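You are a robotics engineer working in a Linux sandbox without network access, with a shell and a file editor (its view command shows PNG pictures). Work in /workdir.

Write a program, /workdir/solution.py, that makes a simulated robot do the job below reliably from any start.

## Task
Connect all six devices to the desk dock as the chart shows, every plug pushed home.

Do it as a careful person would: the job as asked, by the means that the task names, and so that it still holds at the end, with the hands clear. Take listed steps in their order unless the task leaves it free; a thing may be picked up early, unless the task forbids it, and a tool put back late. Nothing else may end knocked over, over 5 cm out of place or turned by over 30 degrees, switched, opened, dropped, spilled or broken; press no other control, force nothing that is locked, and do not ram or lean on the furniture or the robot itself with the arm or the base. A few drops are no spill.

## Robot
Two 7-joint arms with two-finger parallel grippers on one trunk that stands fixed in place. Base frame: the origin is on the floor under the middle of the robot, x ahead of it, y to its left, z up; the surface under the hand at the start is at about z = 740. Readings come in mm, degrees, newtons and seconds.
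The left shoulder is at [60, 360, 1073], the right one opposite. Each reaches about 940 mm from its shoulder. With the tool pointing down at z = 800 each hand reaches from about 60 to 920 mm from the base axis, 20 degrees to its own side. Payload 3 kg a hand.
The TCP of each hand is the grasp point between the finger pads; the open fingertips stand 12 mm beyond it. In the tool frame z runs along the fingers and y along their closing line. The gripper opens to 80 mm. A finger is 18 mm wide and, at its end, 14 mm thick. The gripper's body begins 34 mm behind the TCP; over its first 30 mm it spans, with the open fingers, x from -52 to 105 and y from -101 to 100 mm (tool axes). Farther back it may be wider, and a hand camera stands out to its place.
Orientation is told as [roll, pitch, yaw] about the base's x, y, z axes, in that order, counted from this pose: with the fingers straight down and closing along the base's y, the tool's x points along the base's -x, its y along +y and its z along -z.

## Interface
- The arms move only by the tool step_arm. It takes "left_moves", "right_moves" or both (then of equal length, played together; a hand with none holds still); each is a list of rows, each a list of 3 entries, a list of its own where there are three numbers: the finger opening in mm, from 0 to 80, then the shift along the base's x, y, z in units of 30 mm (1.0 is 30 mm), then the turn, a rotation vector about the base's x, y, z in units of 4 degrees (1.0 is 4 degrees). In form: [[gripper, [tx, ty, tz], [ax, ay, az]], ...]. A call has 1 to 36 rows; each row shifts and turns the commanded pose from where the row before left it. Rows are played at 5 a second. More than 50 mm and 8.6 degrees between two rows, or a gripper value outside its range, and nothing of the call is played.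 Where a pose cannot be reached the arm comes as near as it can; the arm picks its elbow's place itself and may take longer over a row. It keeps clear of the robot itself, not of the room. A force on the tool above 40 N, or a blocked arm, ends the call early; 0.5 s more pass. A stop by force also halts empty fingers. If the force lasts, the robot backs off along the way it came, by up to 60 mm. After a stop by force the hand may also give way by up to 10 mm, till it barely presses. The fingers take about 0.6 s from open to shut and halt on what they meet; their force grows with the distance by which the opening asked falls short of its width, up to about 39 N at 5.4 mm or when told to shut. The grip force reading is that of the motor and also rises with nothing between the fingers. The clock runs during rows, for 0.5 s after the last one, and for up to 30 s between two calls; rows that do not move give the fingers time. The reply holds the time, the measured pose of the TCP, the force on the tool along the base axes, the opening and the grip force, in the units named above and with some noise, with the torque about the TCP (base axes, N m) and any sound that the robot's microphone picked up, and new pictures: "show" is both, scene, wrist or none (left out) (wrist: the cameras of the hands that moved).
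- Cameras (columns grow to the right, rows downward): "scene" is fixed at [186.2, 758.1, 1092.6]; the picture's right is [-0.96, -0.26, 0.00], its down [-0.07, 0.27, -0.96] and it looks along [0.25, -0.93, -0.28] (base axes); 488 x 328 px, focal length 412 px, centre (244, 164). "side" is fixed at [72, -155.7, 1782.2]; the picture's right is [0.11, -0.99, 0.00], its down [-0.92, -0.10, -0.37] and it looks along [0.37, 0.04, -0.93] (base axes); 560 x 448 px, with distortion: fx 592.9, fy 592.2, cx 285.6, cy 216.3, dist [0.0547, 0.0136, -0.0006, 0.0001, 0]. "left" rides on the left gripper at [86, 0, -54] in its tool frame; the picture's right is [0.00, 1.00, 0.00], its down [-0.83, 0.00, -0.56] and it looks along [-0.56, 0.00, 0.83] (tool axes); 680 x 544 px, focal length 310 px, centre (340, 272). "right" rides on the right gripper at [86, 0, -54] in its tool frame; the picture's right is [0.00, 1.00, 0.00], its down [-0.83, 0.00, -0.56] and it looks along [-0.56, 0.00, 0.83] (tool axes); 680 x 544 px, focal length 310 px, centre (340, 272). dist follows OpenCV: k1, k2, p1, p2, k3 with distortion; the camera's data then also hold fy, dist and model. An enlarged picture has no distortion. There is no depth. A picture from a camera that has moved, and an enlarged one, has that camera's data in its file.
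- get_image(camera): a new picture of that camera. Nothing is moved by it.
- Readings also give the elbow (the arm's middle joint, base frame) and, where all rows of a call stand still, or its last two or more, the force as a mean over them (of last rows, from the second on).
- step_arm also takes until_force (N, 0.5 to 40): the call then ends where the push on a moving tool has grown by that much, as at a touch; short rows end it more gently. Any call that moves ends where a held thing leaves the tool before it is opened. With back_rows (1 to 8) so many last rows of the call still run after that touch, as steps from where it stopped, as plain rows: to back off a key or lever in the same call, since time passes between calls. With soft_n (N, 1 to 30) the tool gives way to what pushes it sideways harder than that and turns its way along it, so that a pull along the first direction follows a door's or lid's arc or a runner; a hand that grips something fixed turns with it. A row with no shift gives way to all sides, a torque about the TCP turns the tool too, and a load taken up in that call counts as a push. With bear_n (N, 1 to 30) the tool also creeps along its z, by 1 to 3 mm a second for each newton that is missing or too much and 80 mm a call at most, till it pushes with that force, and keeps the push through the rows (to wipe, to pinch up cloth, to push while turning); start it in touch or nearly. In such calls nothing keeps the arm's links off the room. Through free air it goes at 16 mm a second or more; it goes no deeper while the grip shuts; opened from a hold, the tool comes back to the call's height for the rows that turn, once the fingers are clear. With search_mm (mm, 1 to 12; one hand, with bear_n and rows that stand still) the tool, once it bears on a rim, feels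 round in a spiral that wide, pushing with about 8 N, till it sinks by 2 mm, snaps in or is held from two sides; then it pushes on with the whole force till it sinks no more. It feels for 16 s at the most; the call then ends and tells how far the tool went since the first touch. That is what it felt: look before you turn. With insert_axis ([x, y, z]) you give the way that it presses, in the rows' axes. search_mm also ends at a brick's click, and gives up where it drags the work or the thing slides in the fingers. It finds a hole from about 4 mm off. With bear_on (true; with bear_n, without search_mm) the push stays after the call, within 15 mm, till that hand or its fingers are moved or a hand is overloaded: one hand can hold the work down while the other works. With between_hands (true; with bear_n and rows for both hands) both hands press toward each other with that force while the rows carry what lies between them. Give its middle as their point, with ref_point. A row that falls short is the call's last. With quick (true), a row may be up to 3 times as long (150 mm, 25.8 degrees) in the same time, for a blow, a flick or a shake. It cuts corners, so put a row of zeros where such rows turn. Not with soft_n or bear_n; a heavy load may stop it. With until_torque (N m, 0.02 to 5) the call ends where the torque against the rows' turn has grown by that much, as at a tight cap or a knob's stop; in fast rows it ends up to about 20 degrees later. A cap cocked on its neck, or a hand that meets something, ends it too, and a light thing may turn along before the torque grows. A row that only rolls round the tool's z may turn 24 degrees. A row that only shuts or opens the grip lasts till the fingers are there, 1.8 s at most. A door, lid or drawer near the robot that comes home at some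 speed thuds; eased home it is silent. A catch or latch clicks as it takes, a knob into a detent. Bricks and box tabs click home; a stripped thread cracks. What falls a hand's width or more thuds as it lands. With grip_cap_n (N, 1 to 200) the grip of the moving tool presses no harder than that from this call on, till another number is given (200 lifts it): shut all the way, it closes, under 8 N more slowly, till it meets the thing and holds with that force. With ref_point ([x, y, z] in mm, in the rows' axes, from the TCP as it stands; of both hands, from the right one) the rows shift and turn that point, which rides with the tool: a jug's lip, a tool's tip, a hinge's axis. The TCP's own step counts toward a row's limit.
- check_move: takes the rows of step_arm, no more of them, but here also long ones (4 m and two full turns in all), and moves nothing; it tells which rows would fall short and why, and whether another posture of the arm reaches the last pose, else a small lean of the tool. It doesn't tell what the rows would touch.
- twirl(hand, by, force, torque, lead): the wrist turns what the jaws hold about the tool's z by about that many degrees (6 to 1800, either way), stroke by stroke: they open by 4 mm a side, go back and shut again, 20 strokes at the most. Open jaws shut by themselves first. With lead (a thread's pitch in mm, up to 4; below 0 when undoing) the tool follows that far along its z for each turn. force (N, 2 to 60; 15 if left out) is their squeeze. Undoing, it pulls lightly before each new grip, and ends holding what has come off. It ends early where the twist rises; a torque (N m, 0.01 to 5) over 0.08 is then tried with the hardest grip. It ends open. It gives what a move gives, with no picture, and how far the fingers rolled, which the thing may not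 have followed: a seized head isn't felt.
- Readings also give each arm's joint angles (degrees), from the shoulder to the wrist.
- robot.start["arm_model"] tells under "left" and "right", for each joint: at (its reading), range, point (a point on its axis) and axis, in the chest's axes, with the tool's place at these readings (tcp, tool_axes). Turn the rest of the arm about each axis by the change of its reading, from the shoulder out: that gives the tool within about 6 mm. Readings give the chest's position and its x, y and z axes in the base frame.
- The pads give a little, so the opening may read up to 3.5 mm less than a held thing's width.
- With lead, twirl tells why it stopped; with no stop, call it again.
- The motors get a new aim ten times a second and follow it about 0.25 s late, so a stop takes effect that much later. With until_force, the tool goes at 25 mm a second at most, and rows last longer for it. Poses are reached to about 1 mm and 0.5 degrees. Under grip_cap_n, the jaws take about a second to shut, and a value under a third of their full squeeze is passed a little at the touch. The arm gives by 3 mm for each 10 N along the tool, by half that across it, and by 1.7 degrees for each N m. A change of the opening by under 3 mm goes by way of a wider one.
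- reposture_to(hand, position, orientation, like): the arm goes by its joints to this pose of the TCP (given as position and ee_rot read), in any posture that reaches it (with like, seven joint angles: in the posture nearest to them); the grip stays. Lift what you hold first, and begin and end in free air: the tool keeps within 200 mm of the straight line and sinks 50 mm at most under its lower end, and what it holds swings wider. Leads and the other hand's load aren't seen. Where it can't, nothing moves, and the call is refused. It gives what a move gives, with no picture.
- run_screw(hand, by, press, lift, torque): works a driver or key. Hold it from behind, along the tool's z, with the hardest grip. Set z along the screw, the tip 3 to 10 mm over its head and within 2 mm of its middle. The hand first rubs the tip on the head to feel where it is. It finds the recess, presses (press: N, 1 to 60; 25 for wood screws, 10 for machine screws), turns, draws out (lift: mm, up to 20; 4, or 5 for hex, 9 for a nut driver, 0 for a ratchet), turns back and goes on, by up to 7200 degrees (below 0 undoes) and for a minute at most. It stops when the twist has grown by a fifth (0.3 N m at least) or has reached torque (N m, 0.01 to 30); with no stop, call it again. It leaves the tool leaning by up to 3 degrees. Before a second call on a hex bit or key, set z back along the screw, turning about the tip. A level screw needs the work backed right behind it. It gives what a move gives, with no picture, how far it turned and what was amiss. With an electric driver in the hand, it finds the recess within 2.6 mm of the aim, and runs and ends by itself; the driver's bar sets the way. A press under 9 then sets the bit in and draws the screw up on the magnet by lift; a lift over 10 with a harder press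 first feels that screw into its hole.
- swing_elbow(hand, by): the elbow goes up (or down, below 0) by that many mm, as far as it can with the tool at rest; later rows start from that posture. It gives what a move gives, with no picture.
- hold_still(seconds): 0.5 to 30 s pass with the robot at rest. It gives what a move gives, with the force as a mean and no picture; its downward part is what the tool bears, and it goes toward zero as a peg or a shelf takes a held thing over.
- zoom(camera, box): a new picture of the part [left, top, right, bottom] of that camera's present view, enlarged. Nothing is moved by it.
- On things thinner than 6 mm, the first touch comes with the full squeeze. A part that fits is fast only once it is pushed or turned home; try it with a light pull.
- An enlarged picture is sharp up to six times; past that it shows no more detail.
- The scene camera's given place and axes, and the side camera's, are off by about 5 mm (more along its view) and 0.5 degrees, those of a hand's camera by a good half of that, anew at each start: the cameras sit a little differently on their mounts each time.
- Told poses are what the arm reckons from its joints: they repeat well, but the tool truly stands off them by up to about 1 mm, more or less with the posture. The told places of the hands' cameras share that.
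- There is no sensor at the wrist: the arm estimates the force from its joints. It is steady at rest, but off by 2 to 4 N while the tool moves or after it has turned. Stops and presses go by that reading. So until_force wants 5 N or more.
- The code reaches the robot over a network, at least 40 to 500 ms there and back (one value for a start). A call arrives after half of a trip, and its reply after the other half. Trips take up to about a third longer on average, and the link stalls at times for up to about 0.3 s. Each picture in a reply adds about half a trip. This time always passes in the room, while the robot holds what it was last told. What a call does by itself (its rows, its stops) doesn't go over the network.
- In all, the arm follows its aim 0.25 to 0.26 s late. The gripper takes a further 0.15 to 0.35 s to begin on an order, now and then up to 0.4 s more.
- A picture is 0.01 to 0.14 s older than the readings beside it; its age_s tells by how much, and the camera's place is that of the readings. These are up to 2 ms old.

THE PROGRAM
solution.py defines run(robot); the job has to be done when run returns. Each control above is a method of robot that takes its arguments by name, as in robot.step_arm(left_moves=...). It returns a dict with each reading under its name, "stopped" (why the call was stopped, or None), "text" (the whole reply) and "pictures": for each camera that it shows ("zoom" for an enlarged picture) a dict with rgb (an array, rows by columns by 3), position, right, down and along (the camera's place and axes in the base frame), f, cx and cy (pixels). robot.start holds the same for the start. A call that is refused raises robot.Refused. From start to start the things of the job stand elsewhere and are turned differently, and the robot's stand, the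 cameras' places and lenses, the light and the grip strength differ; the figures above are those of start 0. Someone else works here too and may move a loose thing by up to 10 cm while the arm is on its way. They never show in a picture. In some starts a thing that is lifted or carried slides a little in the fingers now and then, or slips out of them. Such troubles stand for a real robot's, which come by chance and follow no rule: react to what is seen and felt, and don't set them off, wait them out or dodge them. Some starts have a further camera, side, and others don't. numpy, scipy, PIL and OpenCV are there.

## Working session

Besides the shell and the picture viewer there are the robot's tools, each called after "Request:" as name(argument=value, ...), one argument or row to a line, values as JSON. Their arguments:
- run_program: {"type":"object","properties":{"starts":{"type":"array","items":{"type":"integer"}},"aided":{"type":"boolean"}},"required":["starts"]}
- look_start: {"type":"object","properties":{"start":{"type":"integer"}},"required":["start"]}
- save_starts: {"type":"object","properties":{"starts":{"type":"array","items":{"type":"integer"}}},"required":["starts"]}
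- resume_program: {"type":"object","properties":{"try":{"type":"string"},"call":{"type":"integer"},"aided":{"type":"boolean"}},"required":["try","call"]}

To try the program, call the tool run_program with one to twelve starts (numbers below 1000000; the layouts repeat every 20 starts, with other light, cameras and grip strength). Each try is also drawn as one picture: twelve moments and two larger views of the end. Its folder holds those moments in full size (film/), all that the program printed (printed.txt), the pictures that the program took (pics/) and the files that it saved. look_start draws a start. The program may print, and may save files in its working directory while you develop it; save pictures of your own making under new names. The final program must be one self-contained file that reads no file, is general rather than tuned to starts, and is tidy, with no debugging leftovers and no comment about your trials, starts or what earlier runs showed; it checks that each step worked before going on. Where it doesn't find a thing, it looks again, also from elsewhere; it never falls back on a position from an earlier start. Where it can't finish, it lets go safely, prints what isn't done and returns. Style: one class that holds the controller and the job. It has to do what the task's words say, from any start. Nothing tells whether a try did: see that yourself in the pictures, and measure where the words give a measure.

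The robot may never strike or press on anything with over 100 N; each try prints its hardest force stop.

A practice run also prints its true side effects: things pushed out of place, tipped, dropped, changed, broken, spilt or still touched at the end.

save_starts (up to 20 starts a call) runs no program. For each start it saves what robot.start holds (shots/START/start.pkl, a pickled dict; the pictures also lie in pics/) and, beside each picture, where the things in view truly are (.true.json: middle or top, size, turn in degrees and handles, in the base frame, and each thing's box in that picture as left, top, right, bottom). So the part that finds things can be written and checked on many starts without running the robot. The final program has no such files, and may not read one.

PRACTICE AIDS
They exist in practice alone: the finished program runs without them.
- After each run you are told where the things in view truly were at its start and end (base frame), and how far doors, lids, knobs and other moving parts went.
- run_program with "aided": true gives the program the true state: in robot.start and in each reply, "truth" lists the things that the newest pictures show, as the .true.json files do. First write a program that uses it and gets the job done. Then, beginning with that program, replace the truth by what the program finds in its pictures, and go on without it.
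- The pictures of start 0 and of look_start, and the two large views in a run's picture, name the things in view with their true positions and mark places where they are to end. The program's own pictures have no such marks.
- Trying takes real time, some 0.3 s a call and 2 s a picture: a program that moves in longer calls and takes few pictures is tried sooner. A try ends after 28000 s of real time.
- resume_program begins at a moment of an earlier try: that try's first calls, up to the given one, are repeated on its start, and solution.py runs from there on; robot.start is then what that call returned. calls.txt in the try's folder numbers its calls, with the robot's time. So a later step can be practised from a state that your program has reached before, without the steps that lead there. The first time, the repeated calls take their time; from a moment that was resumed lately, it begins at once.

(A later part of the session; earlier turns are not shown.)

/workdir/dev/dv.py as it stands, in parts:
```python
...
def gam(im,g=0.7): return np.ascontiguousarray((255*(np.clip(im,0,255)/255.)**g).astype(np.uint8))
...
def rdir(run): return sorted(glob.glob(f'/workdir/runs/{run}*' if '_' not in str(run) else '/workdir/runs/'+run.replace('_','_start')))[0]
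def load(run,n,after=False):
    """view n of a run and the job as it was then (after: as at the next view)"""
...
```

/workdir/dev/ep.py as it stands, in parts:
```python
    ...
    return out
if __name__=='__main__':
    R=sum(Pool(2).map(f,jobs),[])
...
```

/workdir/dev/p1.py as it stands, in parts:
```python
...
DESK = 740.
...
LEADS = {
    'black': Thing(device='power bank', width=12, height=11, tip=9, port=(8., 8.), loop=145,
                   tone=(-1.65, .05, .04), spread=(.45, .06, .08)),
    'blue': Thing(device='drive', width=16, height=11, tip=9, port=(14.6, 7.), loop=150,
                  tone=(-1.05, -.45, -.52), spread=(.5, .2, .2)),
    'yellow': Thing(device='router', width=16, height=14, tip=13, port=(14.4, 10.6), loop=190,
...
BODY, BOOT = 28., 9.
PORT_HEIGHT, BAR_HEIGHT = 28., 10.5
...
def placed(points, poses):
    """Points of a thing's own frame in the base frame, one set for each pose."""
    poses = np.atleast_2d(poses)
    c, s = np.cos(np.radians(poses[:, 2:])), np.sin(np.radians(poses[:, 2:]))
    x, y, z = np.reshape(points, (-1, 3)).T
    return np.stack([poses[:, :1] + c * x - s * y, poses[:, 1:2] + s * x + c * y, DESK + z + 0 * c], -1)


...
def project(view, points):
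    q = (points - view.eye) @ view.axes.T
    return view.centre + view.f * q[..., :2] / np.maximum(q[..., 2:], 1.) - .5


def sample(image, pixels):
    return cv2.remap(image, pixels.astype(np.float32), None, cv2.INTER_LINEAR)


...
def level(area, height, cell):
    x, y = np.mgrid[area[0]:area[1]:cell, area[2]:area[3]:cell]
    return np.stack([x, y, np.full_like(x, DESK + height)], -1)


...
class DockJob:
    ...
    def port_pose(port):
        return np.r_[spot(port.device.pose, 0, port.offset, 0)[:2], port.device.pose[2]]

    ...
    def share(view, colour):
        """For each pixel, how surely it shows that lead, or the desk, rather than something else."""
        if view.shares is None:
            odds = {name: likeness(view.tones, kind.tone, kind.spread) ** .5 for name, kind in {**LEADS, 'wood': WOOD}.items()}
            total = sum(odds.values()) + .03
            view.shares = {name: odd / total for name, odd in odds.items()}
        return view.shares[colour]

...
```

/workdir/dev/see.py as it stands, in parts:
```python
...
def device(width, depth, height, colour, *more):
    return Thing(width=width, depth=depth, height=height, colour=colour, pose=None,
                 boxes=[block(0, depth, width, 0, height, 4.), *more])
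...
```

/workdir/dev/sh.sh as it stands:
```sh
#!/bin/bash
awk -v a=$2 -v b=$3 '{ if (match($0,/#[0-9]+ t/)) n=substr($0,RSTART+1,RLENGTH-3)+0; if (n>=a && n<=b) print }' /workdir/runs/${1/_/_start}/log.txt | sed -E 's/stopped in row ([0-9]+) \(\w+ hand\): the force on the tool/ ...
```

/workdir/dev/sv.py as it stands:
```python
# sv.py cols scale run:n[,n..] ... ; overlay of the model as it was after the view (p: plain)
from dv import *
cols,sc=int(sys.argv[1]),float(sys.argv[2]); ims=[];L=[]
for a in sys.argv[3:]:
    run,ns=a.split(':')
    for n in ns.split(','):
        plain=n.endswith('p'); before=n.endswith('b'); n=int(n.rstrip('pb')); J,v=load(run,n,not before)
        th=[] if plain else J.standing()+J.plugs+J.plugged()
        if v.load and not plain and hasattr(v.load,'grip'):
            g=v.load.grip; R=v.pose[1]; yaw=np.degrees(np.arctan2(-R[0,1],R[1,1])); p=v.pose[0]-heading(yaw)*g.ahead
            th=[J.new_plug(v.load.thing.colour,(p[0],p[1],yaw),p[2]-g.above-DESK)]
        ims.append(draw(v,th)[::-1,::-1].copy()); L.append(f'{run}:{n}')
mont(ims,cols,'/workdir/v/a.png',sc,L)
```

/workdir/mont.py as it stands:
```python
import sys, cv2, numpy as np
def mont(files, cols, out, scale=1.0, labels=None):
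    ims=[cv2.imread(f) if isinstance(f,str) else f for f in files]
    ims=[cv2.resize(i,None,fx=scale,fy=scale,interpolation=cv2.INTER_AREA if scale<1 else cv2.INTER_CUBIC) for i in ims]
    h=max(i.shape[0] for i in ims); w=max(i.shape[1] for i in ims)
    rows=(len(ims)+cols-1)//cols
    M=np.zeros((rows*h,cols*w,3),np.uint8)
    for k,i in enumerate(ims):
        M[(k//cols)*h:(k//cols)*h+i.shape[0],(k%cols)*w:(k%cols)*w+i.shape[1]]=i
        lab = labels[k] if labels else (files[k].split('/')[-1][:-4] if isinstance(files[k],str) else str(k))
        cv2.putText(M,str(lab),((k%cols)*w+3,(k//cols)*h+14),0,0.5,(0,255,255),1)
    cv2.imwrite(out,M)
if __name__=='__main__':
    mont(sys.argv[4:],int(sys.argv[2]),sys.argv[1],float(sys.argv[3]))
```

View /workdir/runs/031_start145/film.png

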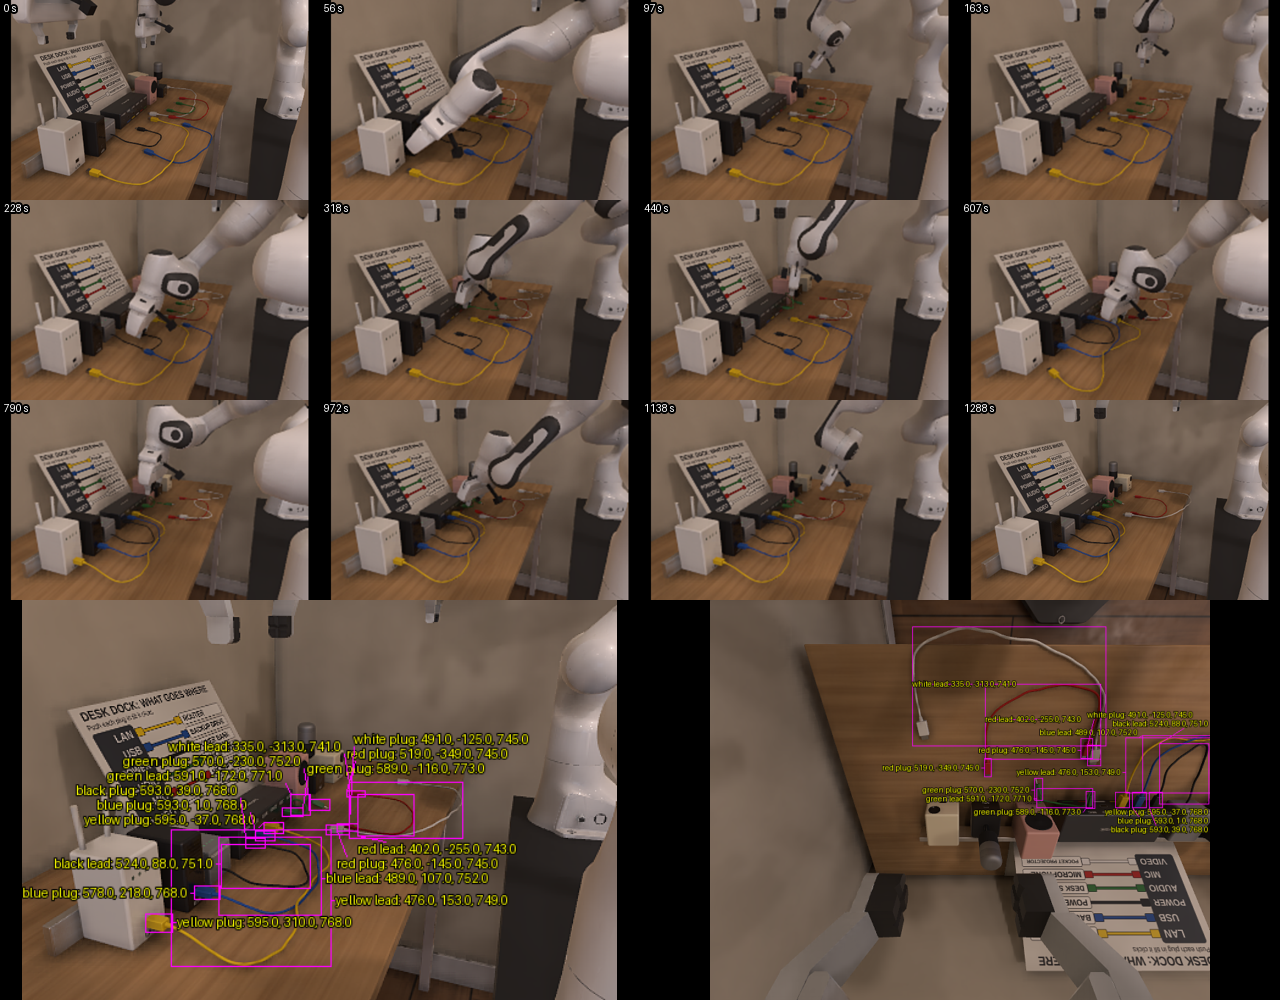

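```bash
cd /workdir/dev; bash sh.sh 031_145 1 22 170 | grep -v "cand\|^travel" | cut -c1-200; echo ...; bash sh.sh 031_145 94 175 150 | grep -v "cand\|^travel" | cut -c1-150
```

```text
#1 t1.9 l n6 p[439.6, 229.1, 990.0] r[0.1, 20.0, 0.1] F[1.8, 0.3, 0.1] w79.9  
#1 t1.9 r n6 p[439.8, -300.2, 990.4] r[-0.1, 19.8, 0.0] F[0.1, 0.5, -0.2] w79.9  
VIEW 0 #2 cpu 1
VIEW 1 #3 cpu 1
#4 t4.5 l n6 p[620.9, 230.8, 1059.4] r[0.1, 15.4, 0.0] F[-0.3, 1.2, 1.2] w79.9  
#4 t4.5 r n6 p[620.7, -300.2, 1059.5] r[-0.1, 15.4, -0.4] F[-0.9, 0.9, 0.2] w79.9  
VIEW 2 #5 cpu 1
VIEW 3 #6 cpu 1
found dock [614.8 -45.6  -0.1] 0.55 0.42
#7 t7.6 l n4 p[717.0, 274.6, 1060.4] r[0.0, 9.7, -0.1] F[0.7, 1.0, -0.5] w79.9  
#7 t7.6 r n4 p[716.2, -365.6, 1060.1] r[0.0, 9.9, 0.4] F[0.6, 0.0, 0.1] w79.9  
VIEW 4 #8 cpu 2
VIEW 5 #9 cpu 2
found speaker [ 600.  -236.7   -3.2] 0.71 0.64
found projector [ 726.2 -412.5  -21.4] 0.74 0.54
found drive [580.1 216.8   3.1] 0.6 0.69
found power bank [605.  127.    0.7] 0.54 0.56
found router [597.7 308.3   1.2] 0.67 0.62
found microphone [ 588.  -349.2    2.8] 0.62 0.34
devices dock[614.8 -45.6  -0.1] speaker[ 600.  -236.7   -3.2] projector[ 726.2 -412.5  -21.4] drive[580.1 216.8   3.1] power bank[605.  127.    0.7] router[597.7 308.3   
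plugs black[550.  32.  -4.]0.45 blue[465. 161. -13.]0.85 blue[410. -62. -12.]0.80 yellow[552. 312.  -3.]0.72 yellow[536. -57.  -2.]0.64 white[ 635. -474.   10.]0.69 white
#10 t30.6 r n0 p[380.2, -410.0, 1150.2] r[-0.1, 0.0, -0.1] F[0.9, -1.3, 0.7] w79.9  
#11 t33.5 l n0 p[430.1, 259.8, 1020.1] r[-0.1, -0.1, -0.1] F[0.1, 0.5, 1.6] w79.9  
#12 t36.1 l n9 p[535.4, -45.7, 876.2] r[0.0, -5.6, 0.2] F[0.0, -0.7, -0.1] w79.9  
VIEW 6 #13 cpu 21
confirm dock [614.8 -45.6  -0.1] -> [605.2 -59.2  -0.2] 0.73
found dock [605.  -26.8   1. ] 0.57 0.24
#14 t38.1 l n2 p[526.0, -27.3, 877.8] r[0.1, -6.1, 0.1] F[2.1, -0.3, 1.6] w79.9  
VIEW 7 #15 cpu 22
confirm dock [605.  -26.8   1. ] -> [605.6 -23.8  -0.3] 0.56
push plans dock 622.8 [[0.0, 0.0], [623.0, 14.0], [623.0, 32.0], [623.0, 43.0]]
#16 t40.3 l n4 p[579.5, -22.2, 792.2] r[0.0, -14.1, -0.1] F[-0.7, -0.3, 1.3] w62.1  
#17 t43.0 l n34 p[595.1, -24.2, 793.5] r[0.0, -13.5, -0.1] F[-1.2, -0.2, -1.1] w62.1 STOP10 
#18 t44.6 l n28 p[595.1, -24.1, 793.9] r[0.2, -14.0, -0.1] F[-1.9, 0.8, 0.8] w62.1 STOP4 
pushed dock short 16.1 [-1.9, 0.8, 0.8] True
#19 t45.9 l n3 p[570.7, -23.3, 794.4] r[0.0, -14.2, -0.1] F[1.5, 0.9, 0.6] w62.1  
#20 t47.5 l n4 p[527.7, -23.7, 876.9] r[-0.1, -6.1, 0.1] F[0.2, -0.4, -0.1] w79.9  
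VIEW 8 #21 cpu 22
confirm dock [606.7 -23.8   0. ] -> [606.3 -24.4  -0.1] 0.53
#22 t50.2 l n7 p[500.7, 217.7, 932.8] r[0.0, -6.0, -0.1] F[1.0, 0.2, -1.0] w79.9  
VIEW 9 #23 cpu 22
confirm drive [580.1 216.8   3.1] -> [579.1 217.4   2.3] 0.59
push plans drive 591.7 [[0.0, 0.0], [592.0, 43.0]]
...
#94 t197.9 r n3 p[480.6, -236.8, 999.9] r[-0.2, 0.0, -0.1] F[2.1, 1.6, -2.2] w79.7  
#95 t201.0 r n0 p[380.1, -410.4, 1150.0] r[-0.1, 0.0, 0.0] F[1.8, 3.0, -2.8] w79.7  
#96 t203.6 l n0 p[429.7, 260.1, 1019.8] r[0.1, 0.2, -0.1] F[0.0, 3.3, 1.8] w79.9  
#97 t206.6 l n9 p[532.8, 33.1, 812.2] r[0.0, -13.9, -3.8] F[0.2, 1.9, 1.2] w44.0  
VIEW 23 #98 cpu 35
sighted black [550.4  32.   -4. ] -> [550.7  35.1   0.5] 0.7
pick black namespace(lean=14, ahead=-20, above=np.float64(9.920845775708967), width=12, opening=26)
#99 t210.3 l n2 p[530.7, 34.7, 777.9] r[0.1, -14.4, 0.4] F[0.0, 1.3, 0.2] w25.9  
#100 t211.4 l n2 p[530.6, 34.4, 769.1] r[-0.1, -13.9, 0.4] F[0.4, 2.6, 1.6] w25.9  
#101 t213.4 l n6 p[530.7, 35.0, 756.5] r[-0.1, -13.9, 0.4] F[-0.8, -0.6, 0.9] w25.9  
#102 t215.9 l n2 p[530.6, 35.0, 756.5] r[-0.1, -13.9, 0.4] F[-0.7, -0.5, 1.0] w12.2  
light 0.2 12.4
#103 t217.0 l n2 p[530.6, 35.0, 756.5] r[-0.1, -13.9, 0.4] F[-0.9, -0.5, 0.9] w11.6  
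gripped -0.4 ahead -20.0 high 1.1 [-0.9, -0.5, 0.9]
draped 0
#104 t218.7 l n5 p[530.3, 35.2, 796.0] r[-0.1, -13.9, 0.4] F[1.5, -1.8, -1.7] w11.6  
VIEW 24 #105 cpu 37
#106 t220.4 l n3 p[548.6, 70.4, 797.3] r[-0.1, -13.9, 0.4] F[1.4, -0.1, -1.5] w11.6  
#107 t221.5 l n2 p[547.4, 71.0, 772.0] r[-0.1, -13.9, -0.1] F[0.7, -1.9, -2.0] w11.6  
VIEW 25 #108 cpu 37
port black dock 6.4 -6.6 0.32
TROUBLE the black port of the dock is not where it was
lay down black (np.float64(28.770861114969193), array([538.7,  71. ,   0. ]))
#109 t223.3 l n3 p[518.9, 70.9, 791.5] r[0.1, -14.4, -0.1] F[-1.2, 0.5, 0.0] w11.6  
#110 t224.4 l n2 p[518.4, 70.7, 770.3] r[-0.1, -13.9, 0.0] F[0.4, -1.4, -1.2] w11.6  
#111 t226.6 l n7 p[518.7, 70.7, 757.2] r[-0.1, -13.9, 0.0] F[-0.7, 0.7, 0.7] w11.6  
#112 t228.1 l n2 p[518.7, 70.7, 757.2] r[-0.1, -13.9, 0.0] F[-0.9, 0.7, 1.0] w21.6  
#113 t229.6 l n4 p[509.8, 71.1, 791.0] r[-0.1, -13.9, 0.0] F[0.2, 1.0, -1.2] w21.6  
NEXT green dock bla50 blu140 blu280 yel280 yel420 whi320 whi460 red195 red335 gre25 gre165
#114 t231.2 l n4 p[527.3, -24.4, 877.3] r[0.5, -6.3, 0.1] F[0.3, 1.8, -0.5] w79.9  
VIEW 26 #115 cpu 38
confirm dock [606.7 -24.4   0. ] -> [606.1 -24.4   0.3] 0.53
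push plans dock 604.7 [[0.0, 0.0], [605.0, 14.0], [605.0, 32.0], [605.0, 43.0]]
#116 t233.4 l n4 p[580.0, -24.4, 793.3] r[-0.2, -13.8, -0.2] F[-0.5, 2.3, 0.0] w61.8  
#117 t236.1 l n27 p[595.2, -24.9, 793.8] r[-0.1, -13.4, 0.0] F[-0.8, -1.6, -0.6] w61.8 STOP10 
#118 t237.7 l n21 p[595.2, -25.2, 793.8] r[-0.2, -13.5, 0.1] F[-3.0, 0.2, -0.4] w62.1 STOP4 
pushed dock short -2.1 [-3.0, 0.2, -0.4] True
#119 t239.1 l n3 p[570.6, -24.2, 794.1] r[-0.2, -13.6, 0.1] F[-0.3, -0.7, -0.1] w61.8  
#120 t240.6 l n4 p[527.7, -24.7, 876.9] r[0.0, -6.2, -0.3] F[-0.2, 0.4, 0.6] w79.9  
VIEW 27 #121 cpu 38
confirm dock [606.8 -24.4   0. ] -> [606.2 -22.6  -0.5] 0.55
#122 t242.5 l n4 p[480.1, -24.9, 1000.1] r[0.1, -0.3, 0.1] F[-0.8, -0.9, 2.7] w79.9  
#123 t246.3 l n0 p[379.6, 410.1, 1149.9] r[0.1, -0.3, 0.1] F[0.1, 0.3, 0.5] w79.9  
#124 t249.0 r n0 p[429.7, -260.5, 1020.0] r[0.0, 0.1, -0.1] F[0.9, 2.8, -2.7] w79.7  
#125 t251.5 r n7 p[494.6, -166.7, 813.1] r[-0.2, -14.0, -7.3] F[1.9, 0.2, -2.6] w43.7  
VIEW 28 #126 cpu 39
sighted green [ 512.2 -169.8   -7.5] -> [ 513.6 -169.8   -5. ] 0.82
WAY white [ 566.7 -106.5    9.5] 13
#127 t254.8 r n4 p[553.9, -109.3, 813.3] r[0.2, -22.1, 9.4] F[0.5, 0.5, -1.7] w43.7  
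VIEW 29 #128 cpu 40
sighted white [ 566.7 -106.5    9.5] -> [ 565.4 -107.9    8.5] 0.55
pick white namespace(lean=14, ahead=-16, above=np.float64(9.920845775708967), width=20, opening=34)
#129 t257.9 r n3 p[549.4, -110.6, 777.0] r[0.1, -14.1, 8.2] F[0.9, 2.5, -2.9] w33.8  
#130 t259.0 r n2 p[549.3, -109.9, 769.8] r[0.2, -14.1, 8.7] F[0.8, 1.9, -1.1] w33.8  
#131 t261.0 r n6 p[549.6, -110.3, 755.7] r[-0.3, -13.8, 8.8] F[-0.2, 0.5, -0.5] w33.8  
#132 t263.3 r n2 p[549.6, -110.3, 755.8] r[-0.3, -13.8, 8.8] F[-0.1, 0.6, -0.2] w19.7  
light -0.3 9.6
#133 t264.4 r n2 p[549.6, -110.3, 755.8] r[-0.3, -13.8, 8.8] F[-0.1, 0.9, -0.6] w19.2  
gripped -0.8 ahead -16.0 high 0.3 [-0.1, 0.9, -0.6]
draped 0
#134 t266.1 r n5 p[549.3, -110.6, 795.2] r[-0.3, -13.8, 8.8] F[0.6, 0.6, -1.9] w19.2  
VIEW 30 #135 cpu 42
lay down white (np.float64(125.81513728629051), array([ 441.8, -134.6,    0. ]))
#136 t269.6 r n7 p[426.4, -134.8, 791.3] r[0.2, -14.0, -0.3] F[-0.5, 1.9, -0.7] w19.2  
#137 t270.8 r n2 p[425.5, -134.0, 769.6] r[-0.3, -14.2, 0.3] F[0.1, 0.1, -0.6] w19.2  
#138 t272.9 r n7 p[425.4, -134.8, 757.4] r[0.4, -14.0, -0.3] F[0.3, 0.4, 4.2] w19.2  
#139 t275.3 r n2 p[425.5, -134.9, 758.0] r[0.2, -14.0, -0.3] F[-0.2, 0.9, -0.1] w30.0  
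#140 t276.8 r n4 p[417.4, -134.2, 789.2] r[0.2, -14.0, -0.2] F[0.5, 0.3, -0.9] w30.0  
#141 t279.0 r n4 p[499.0, -170.5, 814.8] r[0.0, -21.7, -5.9] F[-0.1, -0.3, -0.2] w44.0  
VIEW 31 #142 cpu 43
sighted green [ 513.1 -170.7   -6. ] -> [ 516.5 -170.4   -7.5] 0.82
pick green namespace(lean=14, ahead=-20, above=np.float64(9.920845775708967), width=12, opening=26)
#143 t282.8 r n3 p[496.1, -167.2, 777.3] r[0.0, -14.4, -7.8] F[0.5, -0.2, -0.7] w26.2  
#144 t283.9 r n2 p[497.7, -167.5, 769.1] r[-0.3, -14.0, -7.2] F[-0.8, -0.1, -0.2] w26.2  
#145 t285.0 r n2 p[496.8, -168.2, 769.1] r[0.2, -13.7, -7.4] F[0.2, -0.7, -1.5] w26.2  
#146 t287.0 r n6 p[496.7, -167.1, 756.1] r[0.2, -13.8, -7.9] F[-0.6, 1.8, 2.1] w26.2  
#147 t289.5 r n2 p[496.7, -167.0, 756.1] r[-0.3, -14.0, -7.7] F[-1.0, 1.6, 1.5] w12.2  
light 0.2 11.7
#148 t291.1 r n2 p[496.7, -167.1, 756.1] r[-0.3, -14.0, -7.7] F[-1.1, 1.5, 1.3] w11.6  
gripped -0.4 ahead -20.0 high 0.7 [-1.1, 1.5, 1.3]
draped 0
#149 t292.8 r n5 p[496.4, -167.8, 796.1] r[-0.3, -14.0, -7.8] F[0.5, 1.4, 0.8] w11.6  
VIEW 32 #150 cpu 45
#151 t294.7 r n4 p[542.8, -117.4, 796.9] r[0.4, -14.1, 0.0] F[-1.4, 0.0, 0.9] w11.6  
#152 t295.8 r n2 p[542.2, -117.6, 771.5] r[-0.2, -13.9, 0.1] F[-1.0, 0.2, 1.4] w11.6  
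VIEW 33 #153 cpu 46
port green dock 3.8 0.5 0.97
#154 t298.2 r n6 p[568.2, -113.9, 778.7] r[-0.1, -14.2, 0.1] F[0.2, 0.8, 1.2] w11.6  
#155 t300.4 r n11 p[575.4, -113.9, 778.9] r[0.3, -13.4, 0.0] F[-1.8, 0.3, -0.8] w11.6 STOP8 
INSERT green dock snap False short [11.3  0.  -0.3] [-1.8, 0.3, -0.8] True None
#156 t317.5 r n2 p[578.0, -110.7, 784.6] r[0.7, -13.2, 0.3] F[-5.8, 5.6, -4.4] w11.6  ['the right tool went since the first touch: [2.7, 3.4, 5.9]']
INSERT green dock snap False short [ 8.7 -3.2 -6. ] [-5.8, 5.6, -4.4] False None
#157 t318.6 r n2 p[578.2, -110.7, 784.7] r[0.7, -13.0, 0.3] F[-12.3, 3.9, -3.3] w11.6  
INSERT green dock snap False short [ 8.5 -3.2 -6.1] [-12.3, 3.9, -3.3] False None
#158 t319.8 r n2 p[578.4, -110.7, 784.9] r[0.7, -12.8, 0.3] F[-18.8, 2.7, -1.7] w11.6  
INSERT green dock snap False short [ 8.3 -3.2 -6.3] [-18.8, 2.7, -1.7] False None
#159 t320.9 r n2 p[578.7, -110.8, 785.1] r[0.7, -12.5, 0.3] F[-25.9, 2.2, 0.4] w11.6  
INSERT green dock snap False short [ 8.  -3.1 -6.5] [-25.9, 2.2, 0.4] False None
#160 t322.0 r n2 p[579.3, -110.6, 785.4] r[0.6, -12.4, 0.2] F[-31.0, 0.8, 2.2] w11.6  
INSERT green dock snap False short [ 7.4 -3.3 -6.8] [-31.0, 0.8, 2.2] False None
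#161 t324.2 r n2 p[579.4, -110.6, 785.5] r[0.6, -12.6, 0.2] F[-1.1, 0.4, 0.0] w16.5  
#162 t325.7 r n4 p[581.2, -113.8, 820.5] r[0.5, -13.7, -0.3] F[-0.1, 0.4, -0.9] w16.5  
#163 t327.4 r n2 p[579.5, -113.9, 843.2] r[0.0, -13.8, -0.2] F[-0.5, 0.0, -1.2] w43.5  
VIEW 34 #164 cpu 46
view port green dock 1 False -8.79 4.59 2 0.56 moved None
#165 t329.9 r n6 p[479.3, -113.9, 1000.8] r[0.1, -0.2, 0.2] F[0.4, 0.5, -1.4] w43.5  
#166 t333.2 r n0 p[379.8, -409.8, 1150.4] r[0.0, 0.1, 0.0] F[0.4, 0.9, 0.1] w43.5  
#167 t335.9 l n0 p[430.0, 260.1, 1020.3] r[0.3, 0.1, -0.2] F[-0.3, 0.4, 0.9] w79.9  
#168 t338.5 l n9 p[527.2, -19.5, 876.9] r[-0.2, -5.9, 0.1] F[-0.6, 0.2, -1.5] w79.9  
VIEW 35 #169 cpu 46
confirm dock [606.8 -18.9   0. ] -> [606.   -4.7   0.4] 0.48
found dock [606.8 -56.    0.3] 0.67 0.33
#170 t340.6 l n2 p[528.0, -55.3, 877.0] r[-0.4, -6.0, 0.1] F[1.0, 0.5, 0.2] w79.9  
VIEW 36 #171 cpu 47
confirm dock [606.8 -56.    0.3] -> [605.8 -55.6  -0.1] 0.74
#172 t342.6 l n4 p[480.2, -55.3, 1000.4] r[0.2, -0.4, 0.1] F[-1.1, 1.0, 0.2] w79.9  
#173 t346.4 l n0 p[379.9, 410.2, 1150.2] r[0.1, 0.0, 0.0] F[-0.4, 0.2, -0.4] w79.9  
#174 t349.1 r n0 p[430.4, -259.6, 1020.0] r[0.1, 0.0, 0.1] F[-1.5, 1.7, -0.2] w43.5  
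#175 t351.3 r n7 p[567.4, -150.6, 858.7] r[0.0, -13.9, -0.3] F[-1.3, 0.1, -0.2] w43.5  
VIEW 37 #176 cpu 47
view port green dock 1 False 13.34 -5.26 2 0.21 moved None
NEXT green dock bla60 blu150 blu290 yel305 yel445 whi310 whi450 red155 red295 gre50 gre140
```

```bash
cd /workdir/dev; grep -n "BAR_HEIGHT" p1.py p2.py; python sv.py 2 1 031_145:6,7,2,3
```

```text
p1.py:45:PORT_HEIGHT, BAR_HEIGHT = 28., 10.5
```

View /workdir/v/a.png

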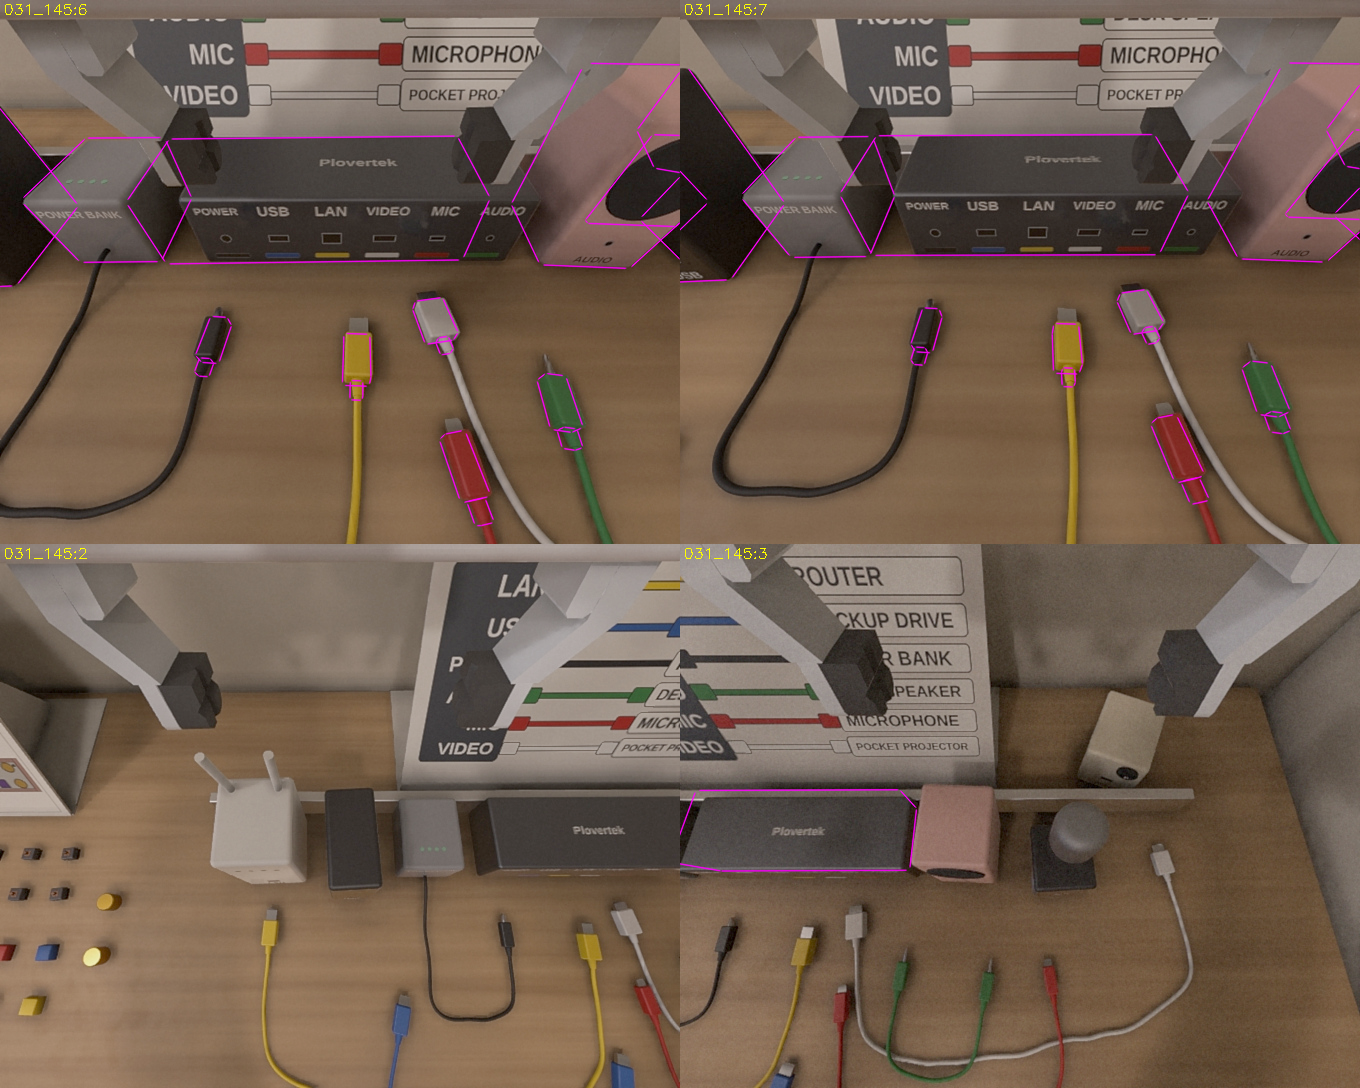

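```bash
cd /workdir/dev; bash sh.sh 031_157 146 160 200 | grep -v "cand" | cut -c1-200; echo; grep -n "NEXT white dock" ../runs/031_start151/log.txt; awk '/NEXT white dock/{c++} c==1' ../runs/031_start151/log.txt | grep -v "cand\|^travel" | cut -c1-150 | sed 's/ el\[.*//' | head -52
```

```text
#146 t243.5 l n2 p[501.9, 3.7, 794.7] r[0.1, -6.0, 0.1] F[-2.6, -2.6, 0.8] w15.2  
#147 t244.5 l n2 p[500.8, 4.8, 770.0] r[0.0, -6.0, 0.1] F[-1.3, -3.7, -0.5] w15.2  
VIEW 32 #148 cpu 40
port blue dock -0.2 0.8 0.99
#149 t246.4 l n6 p[526.3, 4.2, 776.8] r[0.1, -6.0, 0.1] F[-1.7, -3.6, 0.5] w15.2  
#150 t248.8 l n9 p[541.7, 3.8, 776.9] r[0.1, -5.6, 0.0] F[-14.0, 2.4, 3.6] w15.2  ['heard: snap']
INSERT blue dock snap True short [-1.3  0.5 -0.1] [-14.0, 2.4, 3.6] False snap
#151 t249.8 l n2 p[541.8, 3.7, 777.0] r[0.2, -5.4, 0.0] F[-21.1, 5.1, 5.6] w15.2  
INSERT blue dock snap True short [-1.4  0.5 -0.2] [-21.1, 5.1, 5.6] False None
#152 t252.1 l n2 p[541.7, 3.7, 777.0] r[0.2, -5.5, 0.0] F[1.0, 0.4, 0.0] w21.3  
#153 t253.4 l n4 p[545.8, 4.4, 811.7] r[-0.1, -6.0, -0.1] F[-0.8, -0.7, -0.5] w21.3  
travel left [[609.0, 4.0, 838.0]] lean 0 lack -0.1 ends [ 2.1 24.3]
#154 t254.4 l n3 p[547.6, 0.4, 812.0] r[0.5, -1.5, -0.1] F[-2.4, 1.6, -1.3] w44.1 STOP2 passed its limit at 50 N (the readings are from after the stop); the commanded pose is now the measured one ['st
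TROUBLE the left hand was stopped: STOP2 passed its limit at 50 N (the readings are from after the stop); the commanded pose is now the measured one
travel left [[478.0, -53.0, 877.0]] lean 6 lack -1.5 ends [ 1.1 30. ]
#155 t255.9 l n4 p[478.9, -52.7, 877.6] r[-0.3, -6.2, 0.1] F[0.0, 0.3, 0.3] w79.8  
VIEW 33 #156 cpu 40
confirm dock [557.  -52.8   0. ] -> [558.4 -50.4  -0.4] 0.71
travel left [[474.0, 134.0, 877.0]] lean 6 lack -18.0 ends [30. 30.]
#157 t258.2 l n6 p[474.3, 134.2, 877.5] r[0.1, -6.0, -0.2] F[0.1, 1.7, -1.0] w79.8  
VIEW 34 #158 cpu 41
confirm power bank [552.6 134.4  -1.4] -> [549.6 133.8  -0.5] 0.69
NEXT blue drive blu0 yel140 yel280 whi290 whi430 red150 red290 gre60
travel left [[475.0, 233.0, 818.0]] lean 36 lack -18.0 ends [30. 30.]
#159 t260.9 l n6 p[474.9, 233.6, 817.5] r[-0.1, -35.9, 7.1] F[0.4, 1.4, 0.2] w44.1  
VIEW 35 #160 cpu 41
sighted blue [488. 235.   7.] -> [488.6 234.7   6.5] 0.89
pick blue namespace(lean=36, ahead=-24, above=np.float64(11.098271203131628), width=16, opening=30)
travel left [[465.0, 232.0, 779.0]] lean 36 lack -18.0 ends [30. 30.]

551:NEXT white dock whi0 whi140
617:NEXT white dock whi50 whi140
NEXT white dock whi0 whi140
    #296 t477.6 r n12 p[488.5, -90.5, 812.0] r[-0.1, -14.1, -2.3] F[-1.2, -1.1, 0.5] w43.8
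VIEW 57 #297 cpu 70
sighted white [505.8 -91.3  -2.5] -> [531.5 -65.6  23.5] 0.62
    #298 t481.0 r n6 p[510.6, -75.0, 831.2] r[-0.1, -28.0, 23.5] F[-1.2, -1.3, 0.7] w43.8
VIEW 58 #299 cpu 72
sighted white [531.5 -65.6  23.5] -> [531.  -65.7  23.5] 0.63
pick white namespace(lean=28, ahead=-26, above=np.float64(10.920615179380142), width=20, opening=29.0)
    #300 t484.9 r n3 p[506.5, -75.8, 777.8] r[-0.1, -28.0, 23.4] F[0.0, 0.3, 1.3] w28.8
    #301 t485.9 r n2 p[506.8, -76.0, 770.7] r[0.5, -28.0, 23.6] F[1.0, 0.5, 2.8] w28.8
    #302 t487.6 r n6 p[507.8, -76.2, 759.5] r[0.3, -28.3, 23.1] F[0.5, 0.2, 8.2] w28.8
    #303 t489.4 r n2 p[507.4, -74.8, 759.2] r[0.0, -28.1, 23.4] F[-0.8, 1.1, 7.9] w19.5
light -0.5 8.3
    #304 t490.9 r n2 p[507.5, -74.8, 759.2] r[0.1, -28.1, 23.5] F[-0.3, 1.9, 8.6] w18.9
gripped -1.1 ahead -25.5 high 3.1 [-0.3, 1.9, 8.6]
draped 0
    #305 t492.4 r n5 p[507.9, -76.3, 796.3] r[-0.2, -27.8, 23.6] F[-1.0, 0.4, -0.4] w18.9
    #306 t494.0 r n5 p[492.3, -87.8, 800.2] r[0.0, -28.3, 0.0] F[0.6, -0.4, -1.7] w18.9
    #307 t495.0 r n2 p[492.1, -88.7, 770.0] r[-0.2, -27.8, 0.0] F[0.2, -1.4, -0.9] w18.9
VIEW 59 #308 cpu 75
port white dock 0.0 0.6 0.99
    #309 t496.7 r n5 p[517.0, -87.8, 782.2] r[0.4, -28.0, -0.3] F[-0.5, -0.9, -1.3] w18.9
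    #310 t499.1 r n9 p[534.2, -87.6, 784.1] r[0.0, -27.9, -0.1] F[-7.6, 1.4, 5.0] w19.2
INSERT white dock snap False short [-2.9 -0.6 -2.1] [-7.6, 1.4, 5.0] False None
    #311 t500.0 r n2 p[537.5, -87.2, 783.1] r[-0.1, -27.9, -0.1] F[-4.8, 1.3, 3.1] w19.2
INSERT white dock snap False short [-6.2 -1.  -1.1] [-4.8, 1.3, 3.1] False None
    #312 t501.1 r n2 p[539.7, -87.5, 782.6] r[-0.1, -27.9, -0.1] F[-4.2, 0.2, 2.7] w19.2
INSERT white dock snap False short [-8.4 -0.7 -0.6] [-4.2, 0.2, 2.7] False None
    #313 t502.1 r n2 p[542.5, -87.4, 783.5] r[0.0, -27.9, -0.1] F[-3.7, 0.5, 2.2] w19.2
INSERT white dock snap False short [-11.2  -0.8  -1.5] [-3.7, 0.5, 2.2] False None
    #314 t503.0 r n2 p[543.5, -87.4, 783.0] r[0.0, -27.9, 0.0] F[-8.1, -0.3, 2.7] w19.2
INSERT white dock snap False short [-12.2  -0.8  -1. ] [-8.1, -0.3, 2.7] False None
    #315 t504.0 r n2 p[543.6, -87.4, 783.0] r[-0.1, -27.8, 0.0] F[-14.1, -2.1, 4.3] w19.2
INSERT white dock snap False short [-12.3  -0.8  -1. ] [-14.1, -2.1, 4.3] False None
    #316 t504.9 r n2 p[543.6, -87.4, 783.0] r[-0.1, -27.6, 0.0] F[-21.3, -3.5, 5.9] w19.2
INSERT white dock snap False short [-12.3  -0.8  -1. ] [-21.3, -3.5, 5.9] False None
    #317 t505.9 r n2 p[543.6, -87.4, 783.0] r[-0.2, -27.5, 0.0] F[-27.2, -3.9, 6.7] w19.2
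INSERT white dock snap False short [-12.3  -0.8  -1. ] [-27.2, -3.9, 6.7] False None
    #318 t507.9 r n2 p[543.6, -87.0, 782.8] r[-0.2, -27.4, 0.1] F[-3.0, 1.7, -0.2] w25.3
    #319 t509.3 r n4 p[536.5, -88.0, 813.2] r[-0.4, -28.0, 0.2] F[0.9, 1.2, -0.9] w25.3
    #320 t510.7 r n4 p[529.3, -88.2, 843.3] r[0.0, -14.1, -0.1] F[0.6, 0.3, -0.3] w44.2
VIEW 60 #321 cpu 75
view port white dock 1 False -19.11 3.66 -17 0.13 moved None
    #322 t512.6 r n5 p[480.5, -88.5, 1000.5] r[-0.1, 0.1, 0.1] F[0.0, 0.5, 1.6] w44.2
    #323 t515.9 r n0 p[379.9, -409.7, 1150.6] r[-0.1, -0.2, -0.1] F[-0.4, -0.7, 1.4] w44.2
    #324 t518.4 l n0 p[430.2, 260.4, 1020.1] r[0.1, 0.1, -0.1] F[-1.4, 1.4, -2.4] w44.5
    #325 t521.0 l n10 p[477.6, -69.6, 876.8] r[-0.2, -6.0, -0.1] F[-1.3, 1.5, 0.3] w80.0
VIEW 61 #326 cpu 75
confirm dock [556.8 -69.2   0. ] -> [556.6 -67.   -2.5] 0.65
    #327 t522.6 l n4 p[477.6, -68.7, 1000.4] r[0.3, -0.1, 0.4] F[-0.5, 0.0, -2.0] w80.0
    #328 t526.3 l n0 p[380.3, 410.6, 1149.7] r[0.0, -0.3, 0.0] F[-0.7, 0.0, -1.9] w80.0
    #329 t528.9 r n0 p[429.9, -260.6, 1019.9] r[-0.2, -0.1, 0.2] F[-0.4, 0.4, -0.3] w44.2
```

```bash
cd /workdir/dev; cat > t22.py <<'E'
from dv import *
def gauges(run):
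    L=open(rdir(run)+'/log.txt').read().split('\n'); n=None; o=[]
    for l in L:
        if l.startswith('VIEW'): n=int(l.split()[1])
        if l.startswith('view port') and l.split()[4]=='3': w=l.split(); o.append((w[2],w[3],n,float(w[6])))
    return o
if __name__=='__main__':
    ims=[]
    for run in sys.argv[1:]:
        seen=set()
        for c,d,n,a in gauges(run):
            if (c,d) in seen: continue
            seen.add((c,d)); J,v=load(run,n)
            port=next(p for p in J.ports if p.colour==c and p.device.name==d)
            P=placed(level((-50,22,-26,26),0-DESK+PORT_HEIGHT+5.5,.22)[::-1,::-1],J.port_pose(port))[0].reshape(328,237,3)
            im=gam(sample(v.rgb,project(v,P))[:,:,::-1],.6)
            cv2.putText(im,f'{run[4:]}:{n} {a}',(2,14),0,.5,(0,255,255),1); ims.append(im)
        ims.append(ims[0]*0)
    while len(ims)%6: ims.append(ims[0]*0)
    cv2.imwrite('/workdir/v/a.png',np.vstack([np.hstack(ims[i:i+6]) for i in range(0,len(ims),6)]))
E
python t22.py 031_149 031_151
```

```text
(no output)
```

View /workdir/v/a.png

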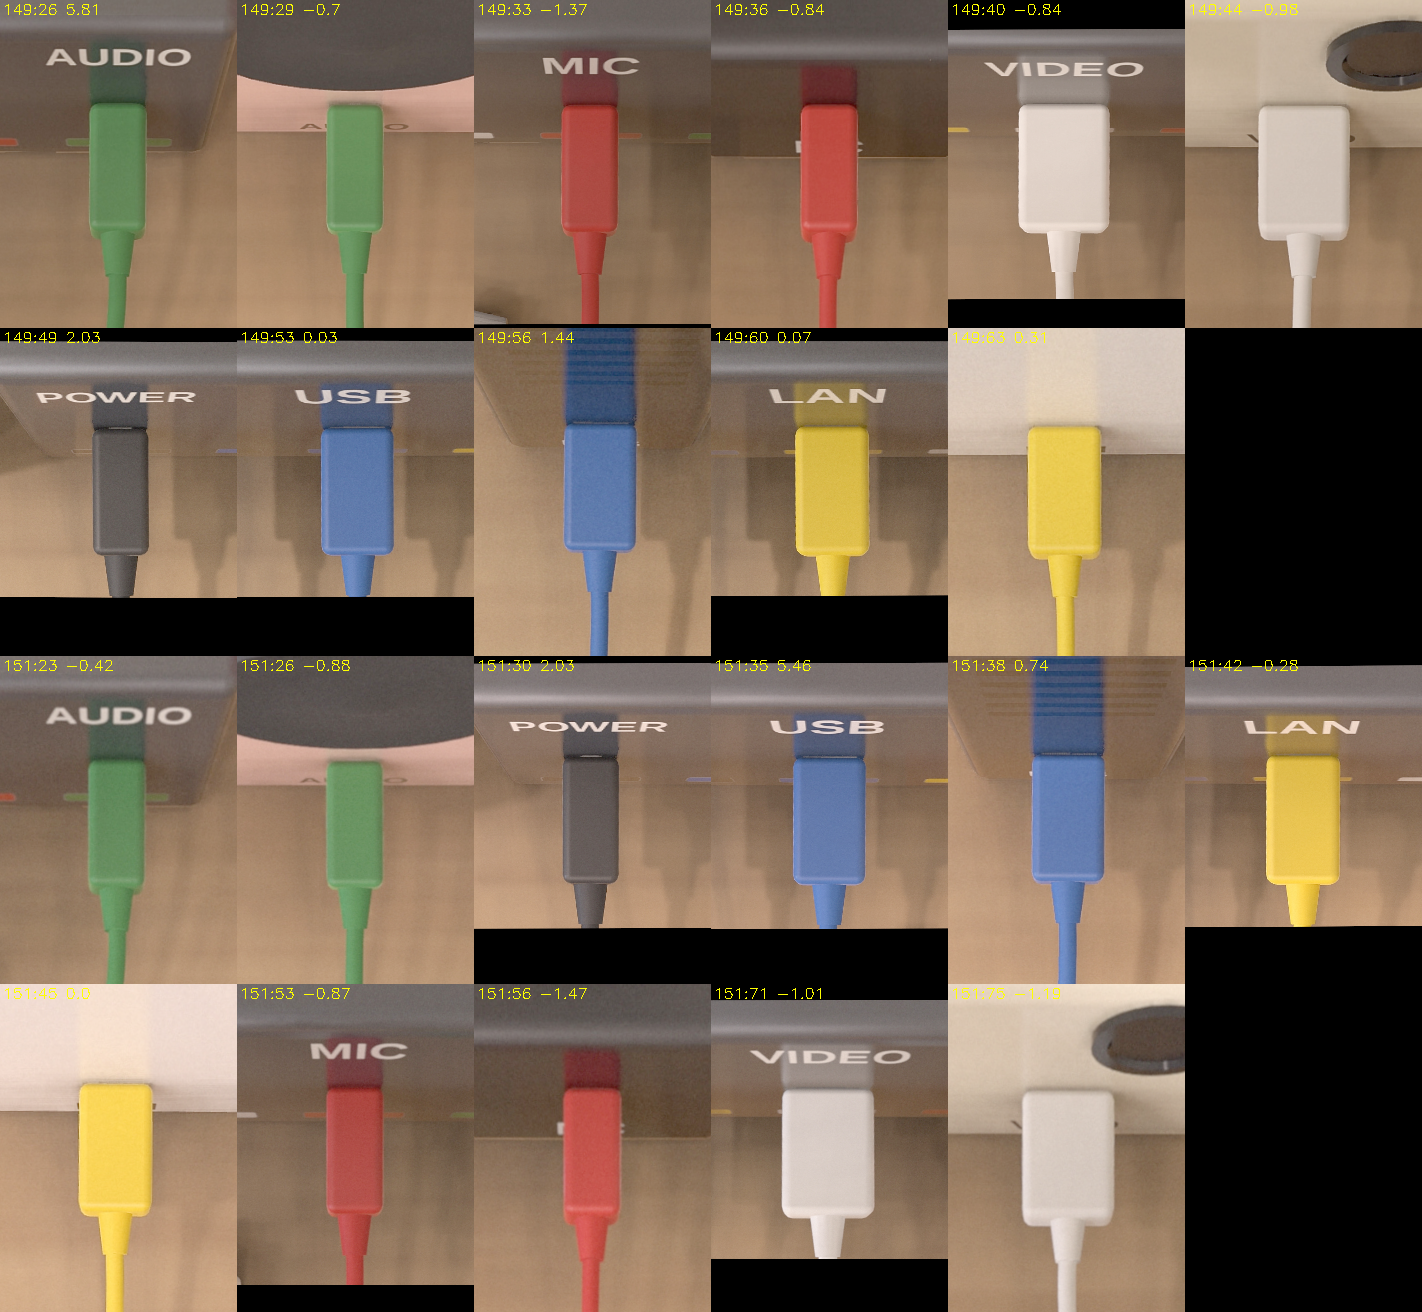

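```bash
cd /workdir/dev; cat > t23.py <<'E'
from t22 import *
from multiprocessing import Pool
def shoulder(J,v,port):
    lead=LEADS[port.colour]; side=lead.width/2+5
    grid=level((-BODY-10,-BODY+10,-side,side),PORT_HEIGHT+3-DESK,.2)
    plane=placed(grid,J.port_pose(port)).reshape(grid.shape)
    widths=.2*sample(J.share(v,port.colour),project(v,plane)).sum(1)
    steps=np.convolve(widths,np.repeat([1,-1],10)/10,'valid')
    k=np.argmax(steps)
    return plane[k+10,:,0].mean(), steps[k], grid[k+10,0,0]+BODY
def job(run):
    o=[]; first={}
    for c,d,n,a in gauges(run):
        J,v=load(run,n)
        port=next(p for p in J.ports if p.colour==c and p.device.name==d)
        x,s,r=shoulder(J,v,port)
        o.append((run,c,d,n,round(s,1),round(r,1),round(x-first[c,d],2) if (c,d) in first else None)); first.setdefault((c,d),x)
    return o
if __name__=='__main__':
    R=sum(Pool(4).map(job,[f'031_{s}' for s in (149,151,156,146,147,157,140,152,159,141,143)]),[])
    for c in LEADS:
        r=[x for x in R if x[1]==c]; d=np.array([x[6] for x in r if x[6] is not None]); s=np.array([x[4] for x in r]); a=np.array([x[5] for x in r])
        print(c,len(d),'diff',d.mean().round(2),d.std().round(2),d.min(),d.max(),'step',s.min(),s.mean().round(1),'abs',a.mean().round(1),a.std().round(2),a.min(),a.max())
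    for x in R:
        if x[6] is not None and abs(x[6])>.5: print(x)
E
nproc; python t23.py
```

```text
2
black 23 diff -0.84 2.36 -8.4 1.0 step 2.6 3.3 abs -0.2 2.07 -8.0 2.6
blue 43 diff -0.03 0.23 -0.4 0.4 step 6.4 6.8 abs -0.0 0.64 -1.0 2.2
yellow 42 diff -0.04 0.2 -0.6 0.2 step 5.8 6.0 abs -0.6 0.72 -2.0 2.0
white 42 diff 0.04 0.18 -0.4 0.4 step 9.0 9.9 abs -1.4 1.09 -3.4 2.6
red 48 diff 0.05 0.19 -0.4 0.6 step 3.5 3.6 abs -1.3 1.41 -3.2 4.4
green 43 diff -0.04 0.2 -0.6 0.4 step 3.5 3.6 abs -1.3 1.13 -3.2 2.4
('031_149', 'black', 'dock', 85, np.float64(2.6), np.float64(-8.0), np.float64(-8.4))
('031_149', 'black', 'dock', 92, np.float64(3.3), np.float64(-8.0), np.float64(-8.4))
('031_151', 'green', 'speaker', 78, np.float64(3.6), np.float64(-1.4), np.float64(-0.6))
('031_151', 'yellow', 'dock', 82, np.float64(6.0), np.float64(-1.0), np.float64(-0.6))
('031_151', 'yellow', 'dock', 93, np.float64(6.3), np.float64(-1.0), np.float64(-0.6))
('031_151', 'green', 'speaker', 97, np.float64(3.6), np.float64(-1.4), np.float64(-0.6))
('031_156', 'black', 'dock', 75, np.float64(2.9), np.float64(1.0), np.float64(1.0))
('031_143', 'black', 'dock', 65, np.float64(3.5), np.float64(-0.6), np.float64(-1.0))
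('031_143', 'red', 'microphone', 77, np.float64(3.7), np.float64(-1.2), np.float64(0.6))
('031_143', 'black', 'dock', 84, np.float64(3.5), np.float64(-0.6), np.float64(-1.0))
```

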